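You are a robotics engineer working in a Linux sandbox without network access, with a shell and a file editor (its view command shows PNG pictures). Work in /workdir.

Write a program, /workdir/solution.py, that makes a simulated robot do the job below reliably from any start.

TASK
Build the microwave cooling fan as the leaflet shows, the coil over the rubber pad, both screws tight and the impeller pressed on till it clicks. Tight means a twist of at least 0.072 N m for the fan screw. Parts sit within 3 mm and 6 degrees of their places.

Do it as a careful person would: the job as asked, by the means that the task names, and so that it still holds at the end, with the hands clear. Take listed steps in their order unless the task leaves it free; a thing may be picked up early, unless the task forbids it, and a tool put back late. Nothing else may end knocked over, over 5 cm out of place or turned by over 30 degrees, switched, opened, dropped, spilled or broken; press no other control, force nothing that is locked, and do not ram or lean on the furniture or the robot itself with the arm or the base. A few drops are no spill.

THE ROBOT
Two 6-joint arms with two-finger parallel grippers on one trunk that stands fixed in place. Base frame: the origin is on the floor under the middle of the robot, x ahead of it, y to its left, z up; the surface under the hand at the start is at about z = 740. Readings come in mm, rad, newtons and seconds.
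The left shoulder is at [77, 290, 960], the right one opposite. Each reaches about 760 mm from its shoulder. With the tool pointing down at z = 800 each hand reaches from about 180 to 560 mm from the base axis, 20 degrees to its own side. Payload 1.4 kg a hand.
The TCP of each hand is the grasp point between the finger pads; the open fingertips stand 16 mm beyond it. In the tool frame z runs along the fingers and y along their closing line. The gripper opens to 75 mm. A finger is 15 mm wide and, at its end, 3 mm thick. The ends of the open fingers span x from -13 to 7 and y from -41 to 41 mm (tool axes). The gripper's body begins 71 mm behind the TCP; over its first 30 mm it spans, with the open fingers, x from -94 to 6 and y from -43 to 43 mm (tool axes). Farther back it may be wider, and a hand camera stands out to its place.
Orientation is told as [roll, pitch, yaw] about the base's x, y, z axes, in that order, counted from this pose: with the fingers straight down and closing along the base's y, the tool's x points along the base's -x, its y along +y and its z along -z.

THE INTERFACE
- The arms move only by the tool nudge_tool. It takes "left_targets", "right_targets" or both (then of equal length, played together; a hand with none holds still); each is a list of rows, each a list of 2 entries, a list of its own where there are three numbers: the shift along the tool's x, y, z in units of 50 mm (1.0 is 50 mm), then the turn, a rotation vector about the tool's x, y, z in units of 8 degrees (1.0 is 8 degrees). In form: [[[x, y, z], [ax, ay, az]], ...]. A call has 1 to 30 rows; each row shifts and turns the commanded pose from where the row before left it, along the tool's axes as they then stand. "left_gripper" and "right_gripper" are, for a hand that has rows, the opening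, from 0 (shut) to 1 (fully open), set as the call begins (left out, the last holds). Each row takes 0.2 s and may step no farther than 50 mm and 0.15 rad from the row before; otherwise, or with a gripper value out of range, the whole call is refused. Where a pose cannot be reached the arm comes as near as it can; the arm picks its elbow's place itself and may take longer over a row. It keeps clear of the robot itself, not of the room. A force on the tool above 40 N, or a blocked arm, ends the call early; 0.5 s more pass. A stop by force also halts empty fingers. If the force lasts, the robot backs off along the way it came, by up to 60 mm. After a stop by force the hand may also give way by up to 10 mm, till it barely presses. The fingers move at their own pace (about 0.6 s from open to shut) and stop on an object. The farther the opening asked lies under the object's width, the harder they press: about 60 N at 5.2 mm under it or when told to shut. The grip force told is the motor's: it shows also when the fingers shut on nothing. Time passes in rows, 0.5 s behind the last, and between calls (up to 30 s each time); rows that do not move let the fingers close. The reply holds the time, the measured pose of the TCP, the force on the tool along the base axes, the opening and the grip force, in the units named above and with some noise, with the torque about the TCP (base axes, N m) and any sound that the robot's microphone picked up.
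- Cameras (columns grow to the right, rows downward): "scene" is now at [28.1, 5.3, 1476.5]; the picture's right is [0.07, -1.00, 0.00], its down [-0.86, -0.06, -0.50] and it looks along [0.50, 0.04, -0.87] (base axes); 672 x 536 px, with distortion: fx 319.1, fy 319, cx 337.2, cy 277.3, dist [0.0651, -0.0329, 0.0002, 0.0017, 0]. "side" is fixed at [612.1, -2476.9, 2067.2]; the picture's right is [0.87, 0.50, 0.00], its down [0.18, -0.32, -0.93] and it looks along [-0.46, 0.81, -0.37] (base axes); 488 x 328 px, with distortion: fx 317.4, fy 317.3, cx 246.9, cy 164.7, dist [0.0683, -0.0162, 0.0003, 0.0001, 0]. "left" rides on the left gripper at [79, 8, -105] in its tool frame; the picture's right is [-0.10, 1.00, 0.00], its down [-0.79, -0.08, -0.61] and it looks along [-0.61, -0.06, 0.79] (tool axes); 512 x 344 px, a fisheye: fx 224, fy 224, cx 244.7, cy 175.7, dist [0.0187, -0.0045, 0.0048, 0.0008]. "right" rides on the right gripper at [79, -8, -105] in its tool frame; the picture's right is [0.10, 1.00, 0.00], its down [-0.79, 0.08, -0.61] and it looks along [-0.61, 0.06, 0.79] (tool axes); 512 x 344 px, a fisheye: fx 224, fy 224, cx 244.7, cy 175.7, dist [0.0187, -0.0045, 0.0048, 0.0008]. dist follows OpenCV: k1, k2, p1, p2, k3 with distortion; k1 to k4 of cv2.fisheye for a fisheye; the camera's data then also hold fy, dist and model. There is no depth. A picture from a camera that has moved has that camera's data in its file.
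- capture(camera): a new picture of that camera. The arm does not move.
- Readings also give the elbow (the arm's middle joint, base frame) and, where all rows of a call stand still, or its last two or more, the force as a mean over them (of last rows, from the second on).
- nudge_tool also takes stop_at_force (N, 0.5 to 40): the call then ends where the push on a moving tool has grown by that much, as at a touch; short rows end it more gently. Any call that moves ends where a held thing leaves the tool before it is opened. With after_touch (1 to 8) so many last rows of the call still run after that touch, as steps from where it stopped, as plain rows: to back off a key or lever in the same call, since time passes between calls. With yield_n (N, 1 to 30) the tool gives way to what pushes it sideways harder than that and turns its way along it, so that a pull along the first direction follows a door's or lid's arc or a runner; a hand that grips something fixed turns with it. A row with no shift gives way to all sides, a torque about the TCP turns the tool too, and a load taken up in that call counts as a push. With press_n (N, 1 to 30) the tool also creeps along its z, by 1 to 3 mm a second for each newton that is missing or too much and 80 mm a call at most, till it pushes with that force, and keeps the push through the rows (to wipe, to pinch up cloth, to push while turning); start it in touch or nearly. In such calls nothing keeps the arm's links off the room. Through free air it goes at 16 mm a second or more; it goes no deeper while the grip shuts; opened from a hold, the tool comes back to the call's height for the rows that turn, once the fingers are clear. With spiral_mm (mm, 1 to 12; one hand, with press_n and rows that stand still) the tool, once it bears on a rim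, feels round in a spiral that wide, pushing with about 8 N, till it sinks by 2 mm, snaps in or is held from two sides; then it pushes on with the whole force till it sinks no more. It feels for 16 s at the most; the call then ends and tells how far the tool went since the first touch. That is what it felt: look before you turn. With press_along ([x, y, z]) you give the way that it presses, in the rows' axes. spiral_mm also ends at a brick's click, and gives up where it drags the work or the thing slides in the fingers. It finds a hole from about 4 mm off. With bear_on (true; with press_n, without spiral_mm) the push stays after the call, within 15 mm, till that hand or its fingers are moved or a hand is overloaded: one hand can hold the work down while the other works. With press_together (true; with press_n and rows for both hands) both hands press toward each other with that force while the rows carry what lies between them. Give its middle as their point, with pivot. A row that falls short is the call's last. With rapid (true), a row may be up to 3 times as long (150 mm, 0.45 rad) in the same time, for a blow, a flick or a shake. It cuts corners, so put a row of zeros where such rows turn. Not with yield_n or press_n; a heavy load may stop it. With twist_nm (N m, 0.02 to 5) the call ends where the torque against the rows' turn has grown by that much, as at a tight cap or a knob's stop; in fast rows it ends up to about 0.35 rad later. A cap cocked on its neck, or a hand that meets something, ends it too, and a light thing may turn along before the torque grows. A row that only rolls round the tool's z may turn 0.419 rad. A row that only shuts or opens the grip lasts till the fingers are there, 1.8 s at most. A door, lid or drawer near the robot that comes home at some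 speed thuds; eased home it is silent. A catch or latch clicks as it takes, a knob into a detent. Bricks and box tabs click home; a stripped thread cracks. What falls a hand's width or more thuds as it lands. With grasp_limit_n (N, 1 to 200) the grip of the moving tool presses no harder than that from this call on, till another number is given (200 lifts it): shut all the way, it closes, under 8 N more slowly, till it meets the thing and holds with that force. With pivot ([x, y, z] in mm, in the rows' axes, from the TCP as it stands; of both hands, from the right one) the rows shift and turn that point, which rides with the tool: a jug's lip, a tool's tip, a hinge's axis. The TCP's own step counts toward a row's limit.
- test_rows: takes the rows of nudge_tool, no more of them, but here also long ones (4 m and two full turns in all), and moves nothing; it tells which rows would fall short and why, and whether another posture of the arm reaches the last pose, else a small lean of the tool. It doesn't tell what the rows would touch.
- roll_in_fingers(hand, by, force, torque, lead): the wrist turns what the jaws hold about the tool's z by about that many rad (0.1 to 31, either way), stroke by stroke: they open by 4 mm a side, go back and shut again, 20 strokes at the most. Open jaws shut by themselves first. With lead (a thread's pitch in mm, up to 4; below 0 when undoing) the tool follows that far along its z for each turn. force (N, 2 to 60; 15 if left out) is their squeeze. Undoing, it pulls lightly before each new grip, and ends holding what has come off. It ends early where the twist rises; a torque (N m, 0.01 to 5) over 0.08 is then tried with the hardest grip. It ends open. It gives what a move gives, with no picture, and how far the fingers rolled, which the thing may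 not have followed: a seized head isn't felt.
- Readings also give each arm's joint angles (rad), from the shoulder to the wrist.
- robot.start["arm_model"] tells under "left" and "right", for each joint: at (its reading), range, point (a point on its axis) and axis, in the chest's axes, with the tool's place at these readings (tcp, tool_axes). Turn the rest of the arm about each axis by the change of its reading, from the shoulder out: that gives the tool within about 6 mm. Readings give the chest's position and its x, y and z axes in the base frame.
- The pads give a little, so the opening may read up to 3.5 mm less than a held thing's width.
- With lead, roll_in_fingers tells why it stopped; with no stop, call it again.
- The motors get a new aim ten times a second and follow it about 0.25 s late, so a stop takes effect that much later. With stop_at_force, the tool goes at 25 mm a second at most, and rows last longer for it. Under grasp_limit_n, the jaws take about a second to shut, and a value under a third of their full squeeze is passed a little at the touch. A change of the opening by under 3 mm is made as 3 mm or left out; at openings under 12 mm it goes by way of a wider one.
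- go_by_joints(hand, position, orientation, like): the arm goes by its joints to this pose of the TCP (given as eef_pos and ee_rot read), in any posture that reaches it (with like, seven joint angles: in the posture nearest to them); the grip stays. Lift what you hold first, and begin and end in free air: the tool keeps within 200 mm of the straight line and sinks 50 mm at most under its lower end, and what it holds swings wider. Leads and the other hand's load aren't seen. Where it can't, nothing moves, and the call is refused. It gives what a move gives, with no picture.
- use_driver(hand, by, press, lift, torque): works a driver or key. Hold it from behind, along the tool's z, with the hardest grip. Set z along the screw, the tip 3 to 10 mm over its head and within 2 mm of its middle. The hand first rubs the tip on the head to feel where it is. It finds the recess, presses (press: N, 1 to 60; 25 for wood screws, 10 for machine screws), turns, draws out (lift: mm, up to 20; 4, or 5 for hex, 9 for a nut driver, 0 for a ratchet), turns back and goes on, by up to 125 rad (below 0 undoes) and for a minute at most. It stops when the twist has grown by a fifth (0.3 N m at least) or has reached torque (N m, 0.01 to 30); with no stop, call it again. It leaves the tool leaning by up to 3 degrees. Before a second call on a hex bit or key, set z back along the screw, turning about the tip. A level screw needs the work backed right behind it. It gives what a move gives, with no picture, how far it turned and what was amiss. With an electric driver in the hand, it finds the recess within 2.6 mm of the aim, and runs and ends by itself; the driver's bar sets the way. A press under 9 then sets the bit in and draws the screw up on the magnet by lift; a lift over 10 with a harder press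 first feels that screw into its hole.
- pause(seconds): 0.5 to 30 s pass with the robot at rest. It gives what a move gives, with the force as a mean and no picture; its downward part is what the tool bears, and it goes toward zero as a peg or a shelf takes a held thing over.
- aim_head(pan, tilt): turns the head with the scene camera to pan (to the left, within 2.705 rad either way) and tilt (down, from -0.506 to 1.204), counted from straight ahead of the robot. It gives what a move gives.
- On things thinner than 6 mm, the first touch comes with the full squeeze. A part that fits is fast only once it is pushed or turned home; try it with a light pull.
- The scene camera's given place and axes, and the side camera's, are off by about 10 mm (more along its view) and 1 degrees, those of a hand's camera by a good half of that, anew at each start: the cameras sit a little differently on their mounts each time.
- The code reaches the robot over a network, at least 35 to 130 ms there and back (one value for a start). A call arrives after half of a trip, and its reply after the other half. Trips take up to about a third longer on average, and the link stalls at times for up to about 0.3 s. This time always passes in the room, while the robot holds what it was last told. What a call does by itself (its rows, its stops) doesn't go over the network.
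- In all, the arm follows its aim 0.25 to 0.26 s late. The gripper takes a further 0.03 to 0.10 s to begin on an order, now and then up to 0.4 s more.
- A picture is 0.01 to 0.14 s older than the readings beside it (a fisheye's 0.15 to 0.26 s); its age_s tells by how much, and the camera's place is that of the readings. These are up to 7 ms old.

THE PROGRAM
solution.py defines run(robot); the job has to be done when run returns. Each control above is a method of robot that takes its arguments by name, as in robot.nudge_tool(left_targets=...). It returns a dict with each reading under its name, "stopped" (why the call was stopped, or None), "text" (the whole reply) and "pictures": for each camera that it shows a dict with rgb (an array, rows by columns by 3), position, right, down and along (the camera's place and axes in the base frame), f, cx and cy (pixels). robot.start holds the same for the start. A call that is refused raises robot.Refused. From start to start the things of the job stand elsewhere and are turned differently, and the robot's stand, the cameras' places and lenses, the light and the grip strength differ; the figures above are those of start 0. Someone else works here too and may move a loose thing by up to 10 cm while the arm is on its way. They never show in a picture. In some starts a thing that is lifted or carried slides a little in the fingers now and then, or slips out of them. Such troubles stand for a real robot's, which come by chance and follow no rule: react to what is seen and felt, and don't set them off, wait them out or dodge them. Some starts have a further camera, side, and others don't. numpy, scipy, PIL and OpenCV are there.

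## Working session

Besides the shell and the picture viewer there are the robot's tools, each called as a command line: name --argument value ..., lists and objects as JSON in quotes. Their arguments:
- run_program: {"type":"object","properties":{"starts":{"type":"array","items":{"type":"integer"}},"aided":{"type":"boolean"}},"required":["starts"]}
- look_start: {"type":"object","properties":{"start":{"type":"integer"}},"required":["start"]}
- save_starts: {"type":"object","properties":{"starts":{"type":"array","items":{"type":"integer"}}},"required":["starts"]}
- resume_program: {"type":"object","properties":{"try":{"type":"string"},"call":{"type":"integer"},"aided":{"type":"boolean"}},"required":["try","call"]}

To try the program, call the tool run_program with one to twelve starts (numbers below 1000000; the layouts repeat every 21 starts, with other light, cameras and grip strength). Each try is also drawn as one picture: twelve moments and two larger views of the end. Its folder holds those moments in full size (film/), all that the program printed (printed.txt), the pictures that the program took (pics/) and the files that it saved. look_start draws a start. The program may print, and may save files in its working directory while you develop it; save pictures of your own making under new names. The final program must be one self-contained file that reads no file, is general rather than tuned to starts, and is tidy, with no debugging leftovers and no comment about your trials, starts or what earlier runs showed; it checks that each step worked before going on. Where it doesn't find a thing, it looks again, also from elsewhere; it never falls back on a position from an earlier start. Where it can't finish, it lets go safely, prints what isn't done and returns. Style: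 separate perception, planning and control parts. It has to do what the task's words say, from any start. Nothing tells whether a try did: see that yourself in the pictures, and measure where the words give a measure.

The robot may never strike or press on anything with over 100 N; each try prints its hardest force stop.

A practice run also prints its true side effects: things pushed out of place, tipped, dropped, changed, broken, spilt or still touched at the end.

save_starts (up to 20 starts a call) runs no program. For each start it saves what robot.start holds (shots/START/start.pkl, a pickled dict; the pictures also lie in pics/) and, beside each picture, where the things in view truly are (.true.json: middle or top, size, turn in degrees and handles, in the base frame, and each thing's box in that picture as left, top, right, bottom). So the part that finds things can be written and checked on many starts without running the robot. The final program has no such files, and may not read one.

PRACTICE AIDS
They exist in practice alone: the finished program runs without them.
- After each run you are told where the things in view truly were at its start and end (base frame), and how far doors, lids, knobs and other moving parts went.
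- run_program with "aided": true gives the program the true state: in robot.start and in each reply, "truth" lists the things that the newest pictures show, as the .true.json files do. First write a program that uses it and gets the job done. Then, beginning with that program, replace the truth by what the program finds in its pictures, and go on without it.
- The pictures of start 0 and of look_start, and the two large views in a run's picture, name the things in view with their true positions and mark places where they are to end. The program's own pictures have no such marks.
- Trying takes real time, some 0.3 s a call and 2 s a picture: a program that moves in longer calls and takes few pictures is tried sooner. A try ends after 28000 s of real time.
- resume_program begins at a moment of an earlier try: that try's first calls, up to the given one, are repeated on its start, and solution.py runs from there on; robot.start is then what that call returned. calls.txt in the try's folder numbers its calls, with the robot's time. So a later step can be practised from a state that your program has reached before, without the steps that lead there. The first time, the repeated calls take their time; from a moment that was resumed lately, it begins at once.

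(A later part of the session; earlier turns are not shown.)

```bash
cd /workdir && cat src/50_plan.py src/55_swing.py
```

```text
# ======================================================================
# Planning: free space
# ======================================================================

class Relief:
    """The heights of all that stands on the bench, to keep the hands clear of it."""

    # Grades of clearance: the room (mm) round the fingers and round the hand's casing.
    GRADES = ((1.5, 5.0), (3.0, 8.0), (5.0, 12.0), (8.0, 16.0))
    PENALTY = np.array([np.inf, 3.0, 1.2, 0.3, 0.0])

    def __init__(self, things, clutter, vacated=None):
        self.heights = clutter.copy()
        for thing in things:
            points = apply(thing.frame, thing.part.shape.skin)
            np.maximum.at(self.heights, BENCH.cells(points), points[:, 2].astype(np.float32))
        if vacated is not None:
            footprint = np.zeros(BENCH.size, np.uint8)
            cells = BENCH.cells(apply(vacated.frame, vacated.part.shape.skin))
            footprint[cells] = 1
            self.heights[footprint > 0] = 0

    @lru_cache(maxsize=12)
    def widened(self, room):
        return cv2.dilate(self.heights, BENCH.disc(room + 0.6))

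    def clears(self, points, room):
        return (points[..., 2] > self.widened(room)[BENCH.cells(points)] + room / 4).all(-1)

    def grade(self, tools, opening):
        """From 0, where the hand would hit something, to 4, where it has ample room."""
        fingers, casing = apply(tools, Hand.finger_points(round(opening))), apply(tools, Hand.casing_points())
        above = casing[..., 2].min(-1) - TABLE_Z
        grades = sum(self.clears(fingers, near) & self.clears(casing, far) & (above > far) for near, far in self.GRADES)
        return grades * clear_of_trunk(casing)


def clear_of_trunk(points):
    front = np.where(np.abs(points[..., 1]) > 420, 60, np.where(np.abs(points[..., 2] - 872) < 58, 178, 125))
    return (points[..., 0] > front).all(-1)


SHOULDER = np.eye(6)[1]
FOLDED = (-0.14, 2.06, 1.12, np.pi / 2, 0.0)


def joint_line(start, end):
    return np.linspace(start, end, 3 + int(np.abs(end - start).max() / 0.05))


def straight(calibration, start, end):
    """Joint angles along a straight line of the hand, or None where it is out of reach."""
    twist = to_twist(inverse(start) @ end)
    shares = np.linspace(0, 1, 3 + int(max(norm(twist[:3]), 300 * norm(twist[3:])) / 8))
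    path, margins = calibration.joints(np.array([blend(start, end, share) for share in shares]))
    return path if margins.min() > 0.01 else None


def raised(calibration, tool, height):
    """The pose this much higher: straight up as far as that is in easy reach, and the rest by the shoulder."""
    shares = np.linspace(1, 0, 9)
    joints, margins = calibration.joints(np.array([moved(tool, share * height * UP) for share in shares]))
    k = np.argmax(margins >= min(margins[-1], 0.04))
    return calibration.tool(joints[k] + SHOULDER * (1 - shares[k]) * height / calibration.kinematics.jacobian(joints[k])[2, 1])


def plan_transit(calibration, relief, start, end, opening, load=None):
    """A way from one posture to another that keeps the hand, and the points of its load, over everything."""
    def is_free(path, grade, room):
        tools = calibration.tool(path)
        points = apply(tools, Hand.finger_points(round(opening))[::9] if load is None else load.points)
        return (calibration.kinematics.margin(path).min() > 0.01 and relief.grade(tools, opening).min() >= grade
                and relief.clears(points, room).all() and points[..., 2].min() > TABLE_Z + room)

    lifts = sorted(itertools.product((0.0, 0.08, 0.16, 0.28, 0.45), repeat=2), key=sum)
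    folded = [np.r_[np.clip(q[0], -0.9, 0.9), FOLDED] for q in (start, end)]
    for (grade, room), detour in itertools.product(((4, 14.0), (2, 8.0), (1, 2.0)), ([], folded)):
        for first, second in lifts:
            stops = [start, start - first * SHOULDER, *detour, end - second * SHOULDER, end]
            up, *across, down = (joint_line(*pair) for pair in zip(stops, stops[1:]))
            if is_free(np.vstack(across), grade, room) and (grade == 1 or is_free(np.vstack([up[1:], down[:-1]]), 1, 2.0)):
                return np.vstack([up, *across, down])
    raise Failed("there is no free way for the arm")


def plan_view(arm, target, relief, distance, earlier=()):
    """A posture in which the camera looks at the target, as unlike the earlier postures as may be; or None."""
    tools = (turn(2, HEADINGS)[:, None] @ turn(1, np.arange(-1.0, 0.4, 0.15)) @ TOOL_DOWN).reshape(-1, 4, 4)
    sight = unit(np.array([-0.2, 0.0, 1.0]))
    tools[:, :3, 3] = target - apply(tools, arm.calibration.mount[:3, 3] + distance * sight)
    joints, margins = arm.calibration.joints(tools)
    costs = 2 + 2 * (tools[:, 2, :3] @ sight) + 0.1 * norm(joints - arm.joints) + 0.03 / np.maximum(margins, 0.01)
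    if len(earlier):
        costs -= np.minimum(norm((joints[:, None] - earlier) * (2, 1, 1, 1, 1, 0.5)).min(1), 1.5)
    usable = (margins > 0.08) & (Hand.lowest(tools, Hand.FULL_OPENING) > TABLE_Z + 35)
    if usable.any():
        usable[usable] = relief.grade(moved(tools[usable], -20 * UP), Hand.FULL_OPENING) == 4
    return joints[usable][costs[usable].argmin()] if usable.any() else None


# ======================================================================
# Planning: grasps
# ======================================================================

@dataclass
class Grasp:
    """How a hand takes a thing: the thing's pose in the tool's frame, and how wide the fingers come."""

    arm: object
    thing: Thing
    grip: Grip
    in_hand: np.ndarray
    on_table: bool = False
    askew: float = 0.0
    opening: float = 0.0
    cost: float = 0.0

    @property
    def tool(self):
        return self.thing.frame @ inverse(self.in_hand)


@dataclass
class Transfer:
    """A grasp and the pose to which it brings the thing: into its slot, or to a better place on the table."""

    grasp: Grasp
    goal: np.ndarray
    cost: float
    relay: bool = False


PITCHES = np.r_[-0.8, -0.76, np.arange(-0.7, 0.75, 0.1)]
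MOST_TILT = 0.83
PICK_HOVER = 32.0
PLACE_HOVER = 20.0
RELEASE_ROOM = 7.0
HANDY_SPOT = np.array([340.0, 0.0])


def closing_lines(frame, grip, rough):
    """The ways in which the pads may close. A lying screw is taken with its tip in sight, unless only to move it."""
    if grip.axis is not None:
        lines = frame[:3, grip.axis] * np.array([[1], [-1]])
    elif abs(frame[2, 2]) > 0.9:
        lines = np.c_[np.cos(HEADINGS), np.sin(HEADINGS)] @ frame[:3, :2].T
    else:
        lines = unit(np.cross(UP, frame[:3, 2])) * np.array([[1], [-1]])[:1 + rough]
    return lines[np.abs(lines[:, 2]) < 0.45]


def list_grasps(arm, thing, rough):
    grasps = []
    for grip in thing.part.grips:
        for askew, line in itertools.product(lattice(0.25, grip.swivel * rough)[:, 0], closing_lines(thing.frame, grip, rough)):
            line = apply(turn(2, askew), line)
            down = unit(line * line[2] - UP)
            point = thing.middle if askew else apply(thing.frame, grip.point)
            tools = pose(np.c_[np.cross(line, down), line, down], point) @ turn(1, PITCHES) @ shift(*-Hand.PAD)
            depths = TABLE_Z - Hand.lowest(tools, grip.width)
            grasps += [Grasp(arm, thing, grip, inverse(moved(tool, depth * UP * (depth > -2))) @ thing.frame, depth > -2, askew)
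                       for tool, depth in zip(tools, depths)]
    return grasps


def posture_cost(arm, tools, rise):
    """What speaks against these poses of the hand, each with the line above it; infinite if out of reach."""
    joints, margins = arm.calibration.joints(tools)
    above, margins_above = arm.calibration.joints(moved(tools, rise * UP))
    margins = np.minimum(margins, margins_above)
    tilt = np.arccos(np.clip(-tools[..., 2, 2], -1, 1))
    stretch = np.maximum(1 - np.minimum(arm.kinematics.bend(joints), arm.kinematics.bend(above)) / 0.7, 0)
    return np.where(margins > 0.025, 0.04 / np.maximum(margins, 0.025) + tilt ** 2 + 1.5 * stretch ** 2, np.inf), joints


def usable_grasps(arm, thing, relief, rough=False):
    """The grasps that this arm reaches, each with the opening that leaves most room."""
    usable = []
    for (grip, askew), group in itertools.groupby(list_grasps(arm, thing, rough), lambda grasp: (grasp.grip, grasp.askew)):
        grasps = list(group)
        tools = thing.frame @ inverse(np.array([grasp.in_hand for grasp in grasps]))
        costs = posture_cost(arm, tools, PICK_HOVER)[0] + grip.cost + abs(askew)
        near = np.flatnonzero(np.isfinite(costs))
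        if len(near):
            openings = np.minimum(grip.width + np.array([22, 15, 10]) + 20 * min(abs(askew), 0.6), Hand.FULL_OPENING)
            penalties = np.array([Relief.PENALTY[relief.grade(moved(tools[near], 2 * UP), opening)] for opening in openings])
            usable += [replace(grasps[i], opening=openings[each.argmin()], cost=costs[i] + each.min())
                       for i, each in zip(near, penalties.T) if np.isfinite(each.min())]
    return usable


def plan_transfer(grasps, goals, relief, rise, goal_costs=0.0, precise=False):
    """The best pair of a grasp, all being by one arm, and a goal pose of the thing; or None."""
    if not grasps:
        return None
    tools = goals @ inverse(np.array([grasp.in_hand for grasp in grasps]))[:, None]
    costs, joints = posture_cost(grasps[0].arm, tools, rise)
    costs += np.array([grasp.cost for grasp in grasps])[:, None] + goal_costs
    if precise:
        costs += np.where(-tools[..., 2, 2] > np.cos(MOST_TILT), 0.6 * np.cos(joints[..., 5]) ** 2, np.inf)
    widths = np.array([grasp.grip.width for grasp in grasps])
    best = Transfer(None, None, np.inf)
    order = np.argsort(costs, axis=None)[:3000]
    for batch in np.array_split(order, 1 + len(order) // 100):
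        rows, columns = np.unravel_index(batch, costs.shape)
        totals = costs[rows, columns]
        if not totals[0] < best.cost:
            break
        for width in set(widths[rows[np.isfinite(totals)]]):
            same = (widths[rows] == width) & np.isfinite(totals)
            opening = min(width + RELEASE_ROOM, Hand.FULL_OPENING)
            totals[same] += Relief.PENALTY[relief.grade(moved(tools[rows[same], columns[same]], 4 * UP), opening)]
        k = totals.argmin()
        if totals[k] < best.cost:
            best = Transfer(grasps[rows[k]], goals[columns[k]], totals[k])
    return best if best.grasp else None


def plan_fitting(grasps, slot, bench, relief):
    """The best way to bring a thing straight into its slot, or None."""
    angles = np.arange(0, 2 * np.pi - 0.01, slot.part.period) if slot.part.keyed else HEADINGS
    rise = bench.top + PLACE_HOVER - slot.seat
    return plan_transfer(grasps, bench.base.frame @ slot.frame @ turn(2, angles), relief, rise, precise=True)


def free_spots(bench, relief, radius, count):
    """Roomy places on the bare table that both arms reach well."""
    centres = BENCH.centres()
    room = depth_inside(bench.bare & (relief.heights == 0)) - radius
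    costs = norm(centres - HANDY_SPOT) / 120 - np.minimum(room, 45) / 15 + 100 * (room < 12)
    spots = []
    for _ in range(count):
        spots.append(centres[np.unravel_index(costs.argmin(), costs.shape)])
        costs[norm(centres - spots[-1]) < 110] = np.inf
    return spots


def plan_relay(grasp_sets, arms, bench, relief, slot):
    """The best way to set a thing down where it is easier to bring into its slot, or None."""
    part, goals, goal_costs = slot.part, [], []
    is_round = not part.keyed and lean(part.rest) < 1
    for spot in free_spots(bench, relief, part.shape.ball[1], 2):
        for index, yaw in enumerate(HEADINGS):
            thing = Thing(part, planar(0, 0, yaw) @ part.rest)
            thing.frame = moved(thing.frame, np.r_[spot - thing.middle[:2], 0])
            if index == 0 or not is_round:
                onward = cheapest(plan_fitting(usable_grasps(arm, thing, relief), slot, bench, relief) for arm in arms)
            goals.append(thing.frame)
            goal_costs.append(onward.cost if onward else 12.0)
    best = cheapest(plan_transfer(grasps, np.array(goals), relief, PICK_HOVER, np.array(goal_costs)) for grasps in grasp_sets)
    return best and replace(best, relay=True, cost=0.5 * best.cost + 1.5)


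def plan_fetch(arms, bench, slot):
    """The best next move toward filling a slot, or None."""
    things, options = [thing for thing in bench.loose if thing.part is slot.part], []
    for lenient, relay in itertools.product((False, True), repeat=2):
        for thing in things:
            relief = bench.relief(thing, lenient)
            sets = [usable_grasps(arm, thing, relief, rough=relay) for arm in arms]
            best = (plan_relay(sets, arms, bench, relief, slot) if relay and any(sets) else
                    cheapest(plan_fitting(grasps, slot, bench, relief) for grasps in sets))
            options.append(best and replace(best, cost=best.cost + lenient))
        if cheapest(options) and cheapest(options).cost < 2.2 + 1.5 * relay + lenient:
            break
    return cheapest(options)


def cheapest(transfers):
    return min(filter(None, transfers), key=lambda transfer: transfer.cost, default=None)


def least_seen(arm, bench, pictures):
    """The place on this arm's side of the bench where one more picture adds most."""
    centres = BENCH.centres()
    sharpness = np.sqrt(BENCH.fuse(pictures, [picture.clear for picture in pictures], BARE, 1)[1])
    table = (cv2.blur(bench.bare.astype(np.float32), (41, 41)) > 0.4) & (norm(centres - bench.base.middle[:2]) < 440)
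    own = table & (centres[..., 1] * np.sign(arm.kinematics.root[1]) > -20)
    gain = cv2.blur(own * np.maximum(1 - sharpness, 0) ** 2, (111, 111))
    gain[~own | (norm(centres - arm.kinematics.root[:2]) > 640)] = 0
    return np.r_[centres[np.unravel_index(gain.argmax(), gain.shape)], TABLE_Z]


# ======================================================================
# Planning: turning a screw with the wrist
# ======================================================================

SCREW_PAD = np.array([2.5, 0.0, 14.0])
SCREW_OPENING = 15.5


@dataclass
class Swing:
    """A posture round a screw, and the range of the last joint over which the wrist alone can turn it."""

    arm: object
    joints: np.ndarray
    rolls: np.ndarray
    cost: float


def wrist_path(arm, joints, axis, rolls):
    """Postures that differ in the wrist alone, one for each roll, and keep the pads on a vertical axis."""
    path = np.tile(joints, (len(rolls), 1))
    path[:, 5] = rolls
    for _ in range(5):
        pads = apply(arm.calibration.tool(path), SCREW_PAD)
        effects = arm.kinematics.jacobian(path, pads)[:, :2, 3:5]
        path[:, 3:5] += np.linalg.solve(effects, (axis - pads)[:, :2, None])[..., 0]
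    return path


def plan_swing(arm, foot, obstacles, relief):
    """The best strokes round a screw that stands on this spot, among these points of the assembly; or None."""
    outward = foot - arm.kinematics.root
    facing = turn(2, np.arctan2(outward[1], outward[0]))
    upright = turn(1, -np.arctan2(Kinematics.HAND[0] + SCREW_PAD[0], Kinematics.HAND[2] + SCREW_PAD[2])) @ TOOL_DOWN
    rolls, swings = np.arange(-1.95, 2.0, 0.1), []
    for forward, sideways in itertools.product(np.arange(-0.12, 0.45, 0.06), (-0.08, 0, 0.08)):
        tool = shift(*foot + 3 * UP) @ facing @ turn(1, -forward) @ turn(0, sideways) @ upright @ shift(*-SCREW_PAD)
        joints, margin = arm.calibration.joints(tool)
        if min(margin, arm.calibration.joints(moved(tool, 18 * UP))[1]) < 0.025:
            continue
        path = wrist_path(arm, joints, foot, rolls)
        tools = arm.calibration.tool(path)
        lowest = Hand.lowest(tools, SCREW_OPENING)
        highest = apply(tools, [(SCREW_PAD[0], y, Hand.TIP + Hand.SKIN) for y in (-4.3, 4.3)])[..., 2].max(-1)
        tools[:, 2, 3] += foot[2] - lowest
        room = Hand.shape(SCREW_OPENING).distance(apply(inverse(tools), obstacles)).min(-1)
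        usable = (room > 0.3) & (arm.kinematics.margin(path) > 0.02) & (relief.grade(moved(tools, 35 * UP), SCREW_OPENING) > 0)
        stretch = 4 * max(1 - arm.kinematics.bend(joints) / 0.65, 0)
        for first, last in itertools.combinations(range(len(rolls)), 2):
            window = slice(first, last + 1)
            if 5 <= last - first <= 18 and usable[window].all():
                cover = SCREW_HEAD - highest[window].max() + lowest[window].min()
                cost = (15 / (last - first) + 0.8 * max(3.2 - cover, 0) ** 2 + stretch ** 2
                        + 0.25 * max(2.5 - room[window].min(), 0) ** 2)
                swings.append(Swing(arm, path[(first + last) // 2], rolls[window], cost))
                swings[-1].info=(forward,sideways,cover,room[window].min(),arm.kinematics.bend(joints)) #DBG
    return cheapest(swings)


def plan_screwing(arms, bench, screw):
    """The best way to turn a screw that stands in its place in the assembly, or None."""
    others = [thing for thing, built in zip(bench.assembly[1:], bench.built) if built is not screw]
    foot = apply(bench.base.frame, np.r_[screw.frame[:2, 3], BRIDGE_TOP])
    points = np.vstack([apply(thing.frame, thing.part.shape.skin) for thing in others])
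    obstacles = points[points[:, 2] > foot[2] + 1.5][::3]
    return cheapest(plan_swing(arm, foot, obstacles, bench.relief()) for arm in arms)
```

```bash
cd /workdir && cat src/60_arm.py src/70_scout.py
```

```text
# ======================================================================
# Control: the arm
# ======================================================================

class Slack:
    """Learns how far each joint's command has to lead the joint: friction, sag and the load's weight."""

    STIFFNESS = np.array([80.0, 80.0, 80.0, 10.0, 10.0, 10.0])
    NOISE = np.array([2.5, 4.0, 5.0, 4.0, 2.0, 2.0]) * 1e-3

    def __init__(self, kinematics):
        self.kinematics = kinematics
        self.state = np.r_[0, -4, -2, 0, 0, 0, 10, 27, 18, 22, 20, 19, 0] * 1e-3
        self.covariance = np.diag(np.r_[1.5, 4, 4, 3, 2, 2, 1.5, 3, 3, 3, 2, 2, 0] ** 2 * 1e-6)

    def _terms(self, q, sense):
        weight = 9.81e-3 * self.kinematics.jacobian(q)[2] / self.STIFFNESS
        friction = np.ones(6)
        friction[1] += 0.06 * (self.kinematics.gravity_torques(q)[1] - 8)
        return np.c_[np.eye(6), np.diag(sense * friction), weight]

    def lead(self, q, sense=0.0):
        return self._terms(q, sense) @ self.state

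    def friction(self, q):
        return self.lead(q, np.ones(6)) - self.lead(q)

    def learn(self, q, sense, lead):
        terms = self._terms(q, sense)[sense != 0]
        if len(terms):
            self.covariance[:6, :6] += np.diag((0.15 * self.NOISE) ** 2)
            spread = terms @ self.covariance @ terms.T + np.diag(self.NOISE[sense != 0] ** 2)
            bound = 2.5 * np.sqrt(np.diag(spread))
            gain = self.covariance @ terms.T @ np.linalg.inv(spread)
            self.state = self.state + gain @ np.clip(lead[sense != 0] - terms @ self.state, -bound, bound)
            self.covariance = self.covariance - gain @ terms @ self.covariance

    def carry(self, mass):
        self.state[12] = mass
        self.covariance[12] = self.covariance[:, 12] = 0
        self.covariance[12, 12] = (0.3 * mass) ** 2


class Arm:
    """Moves one hand along paths of true poses."""

    ROW_MM, ROW_RAD, MOST_ROWS = 50.0, np.radians(8), 30
    LONGEST_MM, LONGEST_RAD = 48.0, 0.145
    SMALLEST_MOVE = 0.002
    TRIM_NOISE = np.array([0, 0, 0, 4.0, 1.8, 3.0]) * 1e-3
    LASH = np.array([1.5, 0.01, 0.01, 0.5, 0.8, 0.7]) * 1e-3
    WIND_UP = np.array([0.15, 0.05, 0.06, 0.06, 0.08, 0.07])

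    def __init__(self, robot, side):
        self.robot, self.side = robot, side
        self.kinematics = Kinematics(side, robot.start)
        self.slack = Slack(self.kinematics)
        self.trim_lead, self.trims = np.array([0, 0, 0, 2.5, -1.3, -5.0]) * 1e-3, np.zeros(6)
        self.in_step = False
        self.heard = ""
        self.load = None
        self.aim = self._pose_in(robot.start)
        self.motors, self.sense = self.kinematics.solve(self.aim)[0], np.zeros(6)
        self._read(robot.start)
        view = robot.start["pictures"][side]
        axes = Rotation.from_matrix(np.array([view["right"], view["down"], view["along"]]).T).as_matrix()
        self.calibration = Calibration(self.kinematics, inverse(self.aim) @ pose(axes, view["position"]))

    @property
    def tool(self):
        return self.calibration.tool(self.joints)

    def _pose_in(self, reply):
        axes = Rotation.from_euler("xyz", reply[self.side + "_ee_rot"]).as_matrix()
        return pose(axes, reply[self.side + "_eef_pos"]) @ TOOL_DOWN

    def _read(self, reply):
        self.reply = reply
        self.opening = reply[self.side + "_gripper_width"]
        self.squeeze = reply[self.side + "_gripper_force"]
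        angles = self.kinematics.own_angles(np.array(reply[self.side + "_joint angles"])[Kinematics.REAL_JOINTS])
        motors = self.kinematics.refine(angles, self._pose_in(reply))
        self.sense = np.clip(self.sense + (motors - self.motors) / self.LASH, -1, 1)
        self.motors = motors
        strain = np.clip(self.kinematics.solve(self.aim)[0] - motors, -0.08, 0.08)
        self.joints = motors - self.LASH * self.sense - self.WIND_UP * strain

    def photograph(self):
        return Picture(self.robot.capture(camera=self.side)["pictures"][self.side], self)

    def rows(self, aims, stretch):
        rows = []
        for aim in aims:
            twist = to_twist(inverse(self.aim) @ aim)
            count = int(max(norm(twist[:3]) / self.LONGEST_MM, norm(twist[3:]) / self.LONGEST_RAD) / stretch) + 1
            for stop in [blend(self.aim, aim, (i + 1) / count) for i in range(count)]:
                twist = to_twist(inverse(self.aim) @ stop)
                rows.append([(twist[:3] / self.ROW_MM).tolist(), (twist[3:] / self.ROW_RAD).tolist()])
                self.aim = stop
        return rows

    def command(self, joint_rows, opening=None, **options):
        """Sends joint commands, one for each row."""
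        rows = self.rows(self.kinematics.forward(np.array(joint_rows)), 3 if options.get("rapid") else 1)
        if opening is not None:
            options[self.side + "_gripper"] = float(np.clip(opening / Hand.FULL_OPENING, 0, 1))
        for first in range(0, len(rows), self.MOST_ROWS):
            reply = self.robot.nudge_tool(**{self.side + "_targets": rows[first:first + self.MOST_ROWS]}, **options)
            self.heard += reply["text"]
            if reply["stopped"] or "out of reach" in reply["text"]:
                self.aim, self.in_step = self._pose_in(reply), False
                self._read(reply)
                raise Failed(f"the {self.side} arm was stopped: {reply['stopped'] or 'out of reach'}")
            self._read(reply)
            if self.load and self.opening < self.load.least_opening:
                raise Failed(f"the {self.load.part.name} has slipped from the fingers")

    def resynchronise(self):
        """Gives an absolute command, so that the commanded pose is known. The hand must be in free air."""
        if not self.in_step:
            aim = self.kinematics.forward(self.joints)
            angles = Rotation.from_matrix((aim @ TOOL_DOWN)[:3, :3]).as_euler("xyz")
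            reply = self.robot.go_by_joints(hand=self.side, position=aim[:3, 3].tolist(), orientation=angles.tolist())
            self.aim, self.in_step = aim, True
            self._read(reply)

    def _timed(self, path, speed):
        """Joint positions along a path, one for each row, slower toward both its ends."""
        tools = self.kinematics.forward(path)
        turns = norm(rotation_vector(tools[:-1, :3, :3].swapaxes(1, 2) @ tools[1:, :3, :3]))
        along = np.r_[0, np.cumsum(np.maximum(norm(np.diff(tools[:, :3, 3], axis=0)), 330 * turns))]
        marks = np.linspace(0, along[-1], 200)
        speeds = np.minimum(speed, np.minimum(45 + 3.5 * marks, 18 + 4 * marks[::-1]))
        times = np.r_[0, np.cumsum(np.diff(marks) / speeds[1:])]
        stops = np.interp(np.linspace(0, times[-1], 2 + int(times[-1] / 0.2))[1:], times, marks)
        return np.stack([np.interp(stops, along, angles) for angles in path.T], -1)

    def follow(self, path, speed=225.0, press=0.0, free=True, wait=0, **options):
        """Follows a path of joint angles, leading each joint by its friction.

        The hand first waits for some rows, and at the end the shoulder pushes on downward by press (mm).
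        """
        reached, sense, travelled = self.joints, np.zeros(6), np.zeros(6)
        commands = []
        for q in self._timed(np.vstack([reached, path]), speed):
            way = np.where(np.abs(q - reached) > self.SMALLEST_MOVE, np.sign(q - reached), sense)
            step = np.where(way * (q - reached) > 0, q - reached, 0)
            reached, travelled, sense = reached + step, np.where(way == sense, travelled, 0) + step, way
            commands.append(reached + self.slack.lead(q, sense))
        first = np.sign(np.round((commands[0] - self.joints - self.slack.lead(self.joints)) / 0.01))
        start = [self.joints + self.slack.lead(self.joints, share * first) for share in [0.0] * wait + [0.7]]
        end = [commands[-1], commands[-1], reached + self.slack.lead(reached)]
        if press:
            end = [commands[-1], commands[-1] + self._lowering(press / 2)] + [self._pressing(reached, press)] * 2
        self.command(start + commands + end, **options)
        if free and not press and self.kinematics.bend(reached) > 0.45:
            self.slack.learn(reached, sense * (np.abs(travelled) > 0.012), commands[-1] - self.joints)

    def line_to(self, goal, start=None):
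        start = self.tool if start is None else start
        path = straight(self.calibration, start, goal)
        if path is None:
            ends, margins = self.calibration.joints(np.array([start, goal]))
            if margins[1] < 0.005:
                raise Failed(f"the {self.side} arm does not reach there")
            return joint_line(*ends)
        return path

    def glide(self, *goals, speed=120.0, **options):
        """Goes in straight lines through these poses."""
        self.follow(np.vstack([self.line_to(goal, start) for start, goal in zip((None, *goals), goals)]), speed, **options)

    def land(self, *goals, speed=80.0, tolerance=3.5):
        """Glides, and comes anew from a little higher while it ends too far off."""
        for _ in range(3):
            self.glide(*goals, speed=speed)
            error = apply(self.tool, Hand.PAD) - apply(goals[-1], Hand.PAD)
            say('     land', now(), error) #DBG
            if norm(error) < tolerance:
                return
            self.rise(10 - min(error[2], 5))
            goals, tolerance = [moved(goals[-1], -0.5 * np.clip(error, -4, 4))], tolerance + 1.5

    def sweep(self, path, opening, press=0.0):
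        """Sets the fingers, then turns the wrist quickly along a path. The shoulder may press down meanwhile.

        Returns the twist (N m) that the wrist exerts beyond its friction at the end.
        """
        stops = np.vstack([self.joints, path[(len(path) - 1) % 2::2]])
        senses = np.clip(np.diff(stops, axis=0) * (0, 0, 0, 1, 1, 1) / self.SMALLEST_MOVE, -1, 1) + SHOULDER * bool(press)
        rows = [q + self.slack.lead(q, sense) + self._lowering(press) for q, sense in zip(stops[1:], senses)]
        start = np.r_[path[0, :3], self.joints[3:]]
        self.command([start + self.slack.lead(start)] * 3 + rows + rows[-1:], opening, rapid=True)
        way = stops[-1] - stops[-2]
        return (Slack.STIFFNESS * (stops[-1] - self.joints) * way)[3:].sum() / abs(way[5])

    def grip(self, opening, **options):
        """Shuts or opens the fingers, the arm's command staying as it is."""
        self.command([self.kinematics.solve(self.aim)[0]], opening, **options)

    def take(self, load):
        self.load = load
        self.slack.carry(load.part.mass)

    def release(self, opening):
        self.load = None
        self.slack.carry(0.0)
        self.grip(min(opening, Hand.FULL_OPENING), grasp_limit_n=200)

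    def rise(self, height, speed=120.0):
        """Goes straight up, or by the shoulder where that is out of reach."""
        path = straight(self.calibration, self.tool, raised(self.calibration, self.tool, height))
        self.follow(joint_line(self.joints, self.joints - self._lowering(height)) if path is None else path, speed, free=False)

    def _lowering(self, depth):
        """The turn of the shoulder that lowers the hand by this much."""
        return SHOULDER * depth / -self.kinematics.jacobian(self.joints)[2, 1]

    def _yielding(self, q, force):
        """How far the joints give under a force that the fingertips exert."""
        return self.kinematics.jacobian(q, apply(self.kinematics.forward(q), Hand.PAD))[:3].T @ force * 1e-3 / Slack.STIFFNESS

    def _pressing(self, q, depth):
        """The command that presses down by the shoulder while friction keeps the other joints still."""
        lowering = self._lowering(depth)
        braced = self._yielding(q, -UP)
        bound = 0.6 * self.slack.friction(q)
        return q + self.slack.lead(q, SHOULDER) + lowering + np.clip(braced * lowering[1] / braced[1], -bound, bound) * (1 - SHOULDER)

    def _lowered_to(self, point, height):
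        """The joint angles at which the shoulder alone has brought a point of the hand to this height."""
        q = self.joints
        for _ in range(3):
            place = apply(self.calibration.tool(q), point)
            q = q + SHOULDER * (height - place[2]) / self.kinematics.jacobian(q, place)[2, 1]
        return q

    def hover_for(self, goal, gap):
        """The pose from which the shoulder alone lowers the hand to the goal."""
        q, _ = self.calibration.joints(goal)
        return self.calibration.tool(q + SHOULDER * gap / self.kinematics.jacobian(q)[2, 1])

    def trim(self, goal, point, tolerance, span=0.0, tries=3, level=False):
        """Corrects with the wrist where a point of the hand will come down, or where it is if it stays level.

        The span (mm) weighs the hand's turn. Returns how far (mm) it still misses.
        """
        target = apply(goal, point)
        weights = np.array([1, 1, 0, 9, 9, span])
        for attempt in range(tries + 1):
            q = self.joints if level else self._lowered_to(point, target[2])
            tool = self.calibration.tool(q)
            error = weights * np.r_[target - apply(tool, point), rotation_vector(goal[:3, :3] @ tool[:3, :3].T)]
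            miss = norm(error[[0, 1, 5]])
            if miss < tolerance * (1 + 0.25 * attempt) or attempt == tries:
                return miss
            effects = self.kinematics.jacobian(q, target)
            effects = weights[:, None] * (effects - (not level) * np.outer(effects[:, 1], effects[2] / effects[2, 1]))
            steps = [np.linalg.solve(e.T @ e + np.diag([1, 1, 1, 1, 1, 60.0]), e.T @ error)
                     for e in (effects * np.r_[0, 0, 0, used] for used in itertools.product((0, 1), repeat=3))]
            self._step_wrist(min(steps[1:], key=lambda step: norm(error - effects @ step) ** 2 + 60 * step[5] ** 2
                                 + (norm(effects.T) ** 2) @ (self.TRIM_NOISE * (step != 0)) ** 2))

    def _step_wrist(self, step):
        """Lands wrist joints finely: each backs off, and then comes to its goal from the same side as ever."""
        q, used = self.joints, 1.0 * (step != 0)
        back = q + step - 0.018 * used + self.slack.lead(q, -used)
        stroke = q + step + self.slack.lead(q, used) + self.trim_lead * used
        self.command([back] * (2 if np.abs(step).max() < 0.03 else 3) + [stroke] * 3 + [q + step + self.slack.lead(q)])
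        say('     wrist', now(), self.side, (step*1e3).round()[3:], 'short', ((q+step-self.joints)*used*1e3).round(1)[3:], 'lead', ((self.trim_lead+self.slack.lead(q,used))*1e3).round()[3:]) #DBG
        self.trims += used
        self.trim_lead += used * np.clip(q + step - self.joints, -0.012, 0.012) / np.clip(self.trims + 0.5, 1, 4)

    def dip(self, point, height, press):
        """Lowers a point of the hand to this height by the shoulder alone, and presses on by some mm."""
        q, end = self.joints, self._pressing(self._lowered_to(point, height), press)
        start = q + self.slack.lead(q, SHOULDER)
        self.command([start + share * (end - start) for share in (0.15, 0.45, 0.75, 1, 1)])

    def rub(self, strength=3.0):
        """Keeps pressing while it pushes sideways all round, ever harder, till the part finds its guide."""
        pressing = self.kinematics.solve(self.aim)[0]
        angles, forces = np.arange(14) * 1.87, np.linspace(1.2, strength, 14)
        self.command([pressing + self._yielding(self.joints, force * np.array([np.cos(a), np.sin(a), 0])) * (1, 0, 1, 1, 1, 6)
                      for a, force in zip(angles, forces)] + [pressing])

    def push(self, force, rows=5):
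        """Presses straight down with this force (N)."""
        q, start = self.joints, self.kinematics.solve(self.aim)[0]
        yielding = self._yielding(q, -force * UP)
        end = q + self.slack.lead(q, np.clip(yielding / self.slack.friction(q), -1, 1) * (SHOULDER + 0.5 * (1 - SHOULDER))) + yielding
        self.command(np.linspace(start, end, rows + 1)[1:])

    def ease(self, rows=2):
        """Takes the strain off the arm where it is."""
        self.command(np.linspace(self.kinematics.solve(self.aim)[0], self.joints + self.slack.lead(self.joints), rows + 1)[1:])


# ======================================================================
# Control: moving about and looking round
# ======================================================================

class Crew:
    """The two arms at the bench. One works while the other waits at its side."""

    # Poses of the left hand (x, y, yaw, pitch), high and near the robot; the right hand's are mirrored.
    WAITING = (255, 470, 0.5, 0.0)
    FIRST_VIEWS = ((300, 400, 0, -0.55), (320, 270, -0.5, -0.35), (290, 240, 0, 0.1), (330, 110, 0, -0.55),
                   (300, 40, -0.9, 0), (275, 300, 0, -0.1), WAITING)
    HEIGHT = 950.0

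    def __init__(self, robot):
        self.arms = [Arm(robot, side) for side in SIDES]
        self.bench = Bench()
        self.pictures = []
        self.working = None

    def posture(self, arm, x, y, yaw, pitch):
        side = np.sign(arm.kinematics.root[1])
        return arm.calibration.joints(tool_pose((x, side * y, self.HEIGHT), side * yaw, pitch))[0]

    def travel(self, arm, joints, opening=None):
        """Brings an arm to a posture, over all that stands on the bench."""
        if self.working not in (None, arm):
            self.withdraw()
        self.working = arm
        arm.resynchronise()
        widest = max(opening or 0, arm.opening)
        arm.follow(plan_transit(arm.calibration, self.bench.relief(), arm.joints, joints, widest, arm.load), opening=opening)

    def approach(self, arm, tool, opening=None):
        joints, margin = arm.calibration.joints(tool)
        if margin < 0.01:
            raise Failed(f"the {arm.side} arm does not reach there")
        self.travel(arm, joints, opening)

    def withdraw(self):
        if self.working:
            self.travel(self.working, self.posture(self.working, *self.WAITING))
            self.working = None

    def view(self, arm, target, distance, earlier=()):
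        """A picture of a place, in a list; the list is empty if this arm cannot look there."""
        postures = np.array([picture.joints for picture in earlier if picture.arm is arm])
        joints = plan_view(arm, target, self.bench.relief(), distance, postures)
        if joints is None:
            return []
        self.travel(arm, joints, Hand.FULL_OPENING)
        return [arm.photograph()]

    def views(self, target, distances):
        """Pictures of a place from several sides, by the working arm or else by the other."""
        pictures = []
        for arm in sorted(self.arms, key=lambda arm: arm is not self.working):
            for distance in distances[len(pictures):]:
                pictures += self.view(arm, target, distance, pictures)
        return pictures

    def wake(self):
        """Brings both arms to their sides, and finds how their cameras sit."""
        for arm in self.arms:
            arm.resynchronise()
            arm.follow(joint_line(arm.joints, self.posture(arm, *self.WAITING)), opening=Hand.FULL_OPENING)
            wide = arm.photograph()
            arm.grip(35)
            arm.calibration.find_mount([wide, arm.photograph()])

    def glance(self):
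        """Finds the base and the leaflet from near the robot, before any hand goes out over the bench."""
        for arm in self.arms:
            pictures = []
            for view in self.FIRST_VIEWS:
                arm.follow(joint_line(arm.joints, self.posture(arm, *view)), opening=Hand.FULL_OPENING)
                pictures.append(arm.photograph())
            arm.calibration.find_tint(pictures)
            self.pictures += pictures
        self.bench.find_base(self.pictures)
        self.bench.refine(self.pictures, 16)
        self.bench.clutter, self.bench.bare = map_clutter(self.pictures, self.bench.things)
        self.bench.clutter[self.bench.clutter > TABLE_Z + 25] += 55

    def tour(self):
        """Looks at the base from many postures, which calibrates the arms, and over the whole bench."""
        for arm in self.arms:
            pictures = []
            for distance in (290, 330, 270, 310):
                pictures += self.view(arm, self.bench.base.middle, distance, pictures)
            self.pictures += pictures
            for _ in range(3):
                self.pictures += self.view(arm, least_seen(arm, self.bench, self.pictures), 290)
        self.bench.refine(self.pictures, 8)
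        self.bench.survey(self.pictures)
        self.bench.refine(self.pictures, 2)
        self.bench.clutter, self.bench.bare = map_clutter(self.pictures, self.bench.things)

    def seek(self, part, near=None):
        """Looks for a missing part: round a place, then in the first pictures, then afresh all over the bench."""
        bench, wanted = self.bench, self.bench.missing(part)
        if near is not None:
            bench.find(part, self.views(np.r_[near[:2], TABLE_Z], (280, 250)), Chart.around(near, 140))
        if bench.missing(part) == wanted:
            bench.find(part, self.pictures, ignored=bench.vacated)
        if bench.missing(part) == wanted:
            pictures = []
            for arm in sorted(self.arms, key=lambda arm: arm is not self.working):
                for _ in range(5):
                    pictures += self.view(arm, least_seen(arm, bench, pictures), 270)
            bench.find(part, pictures)
```

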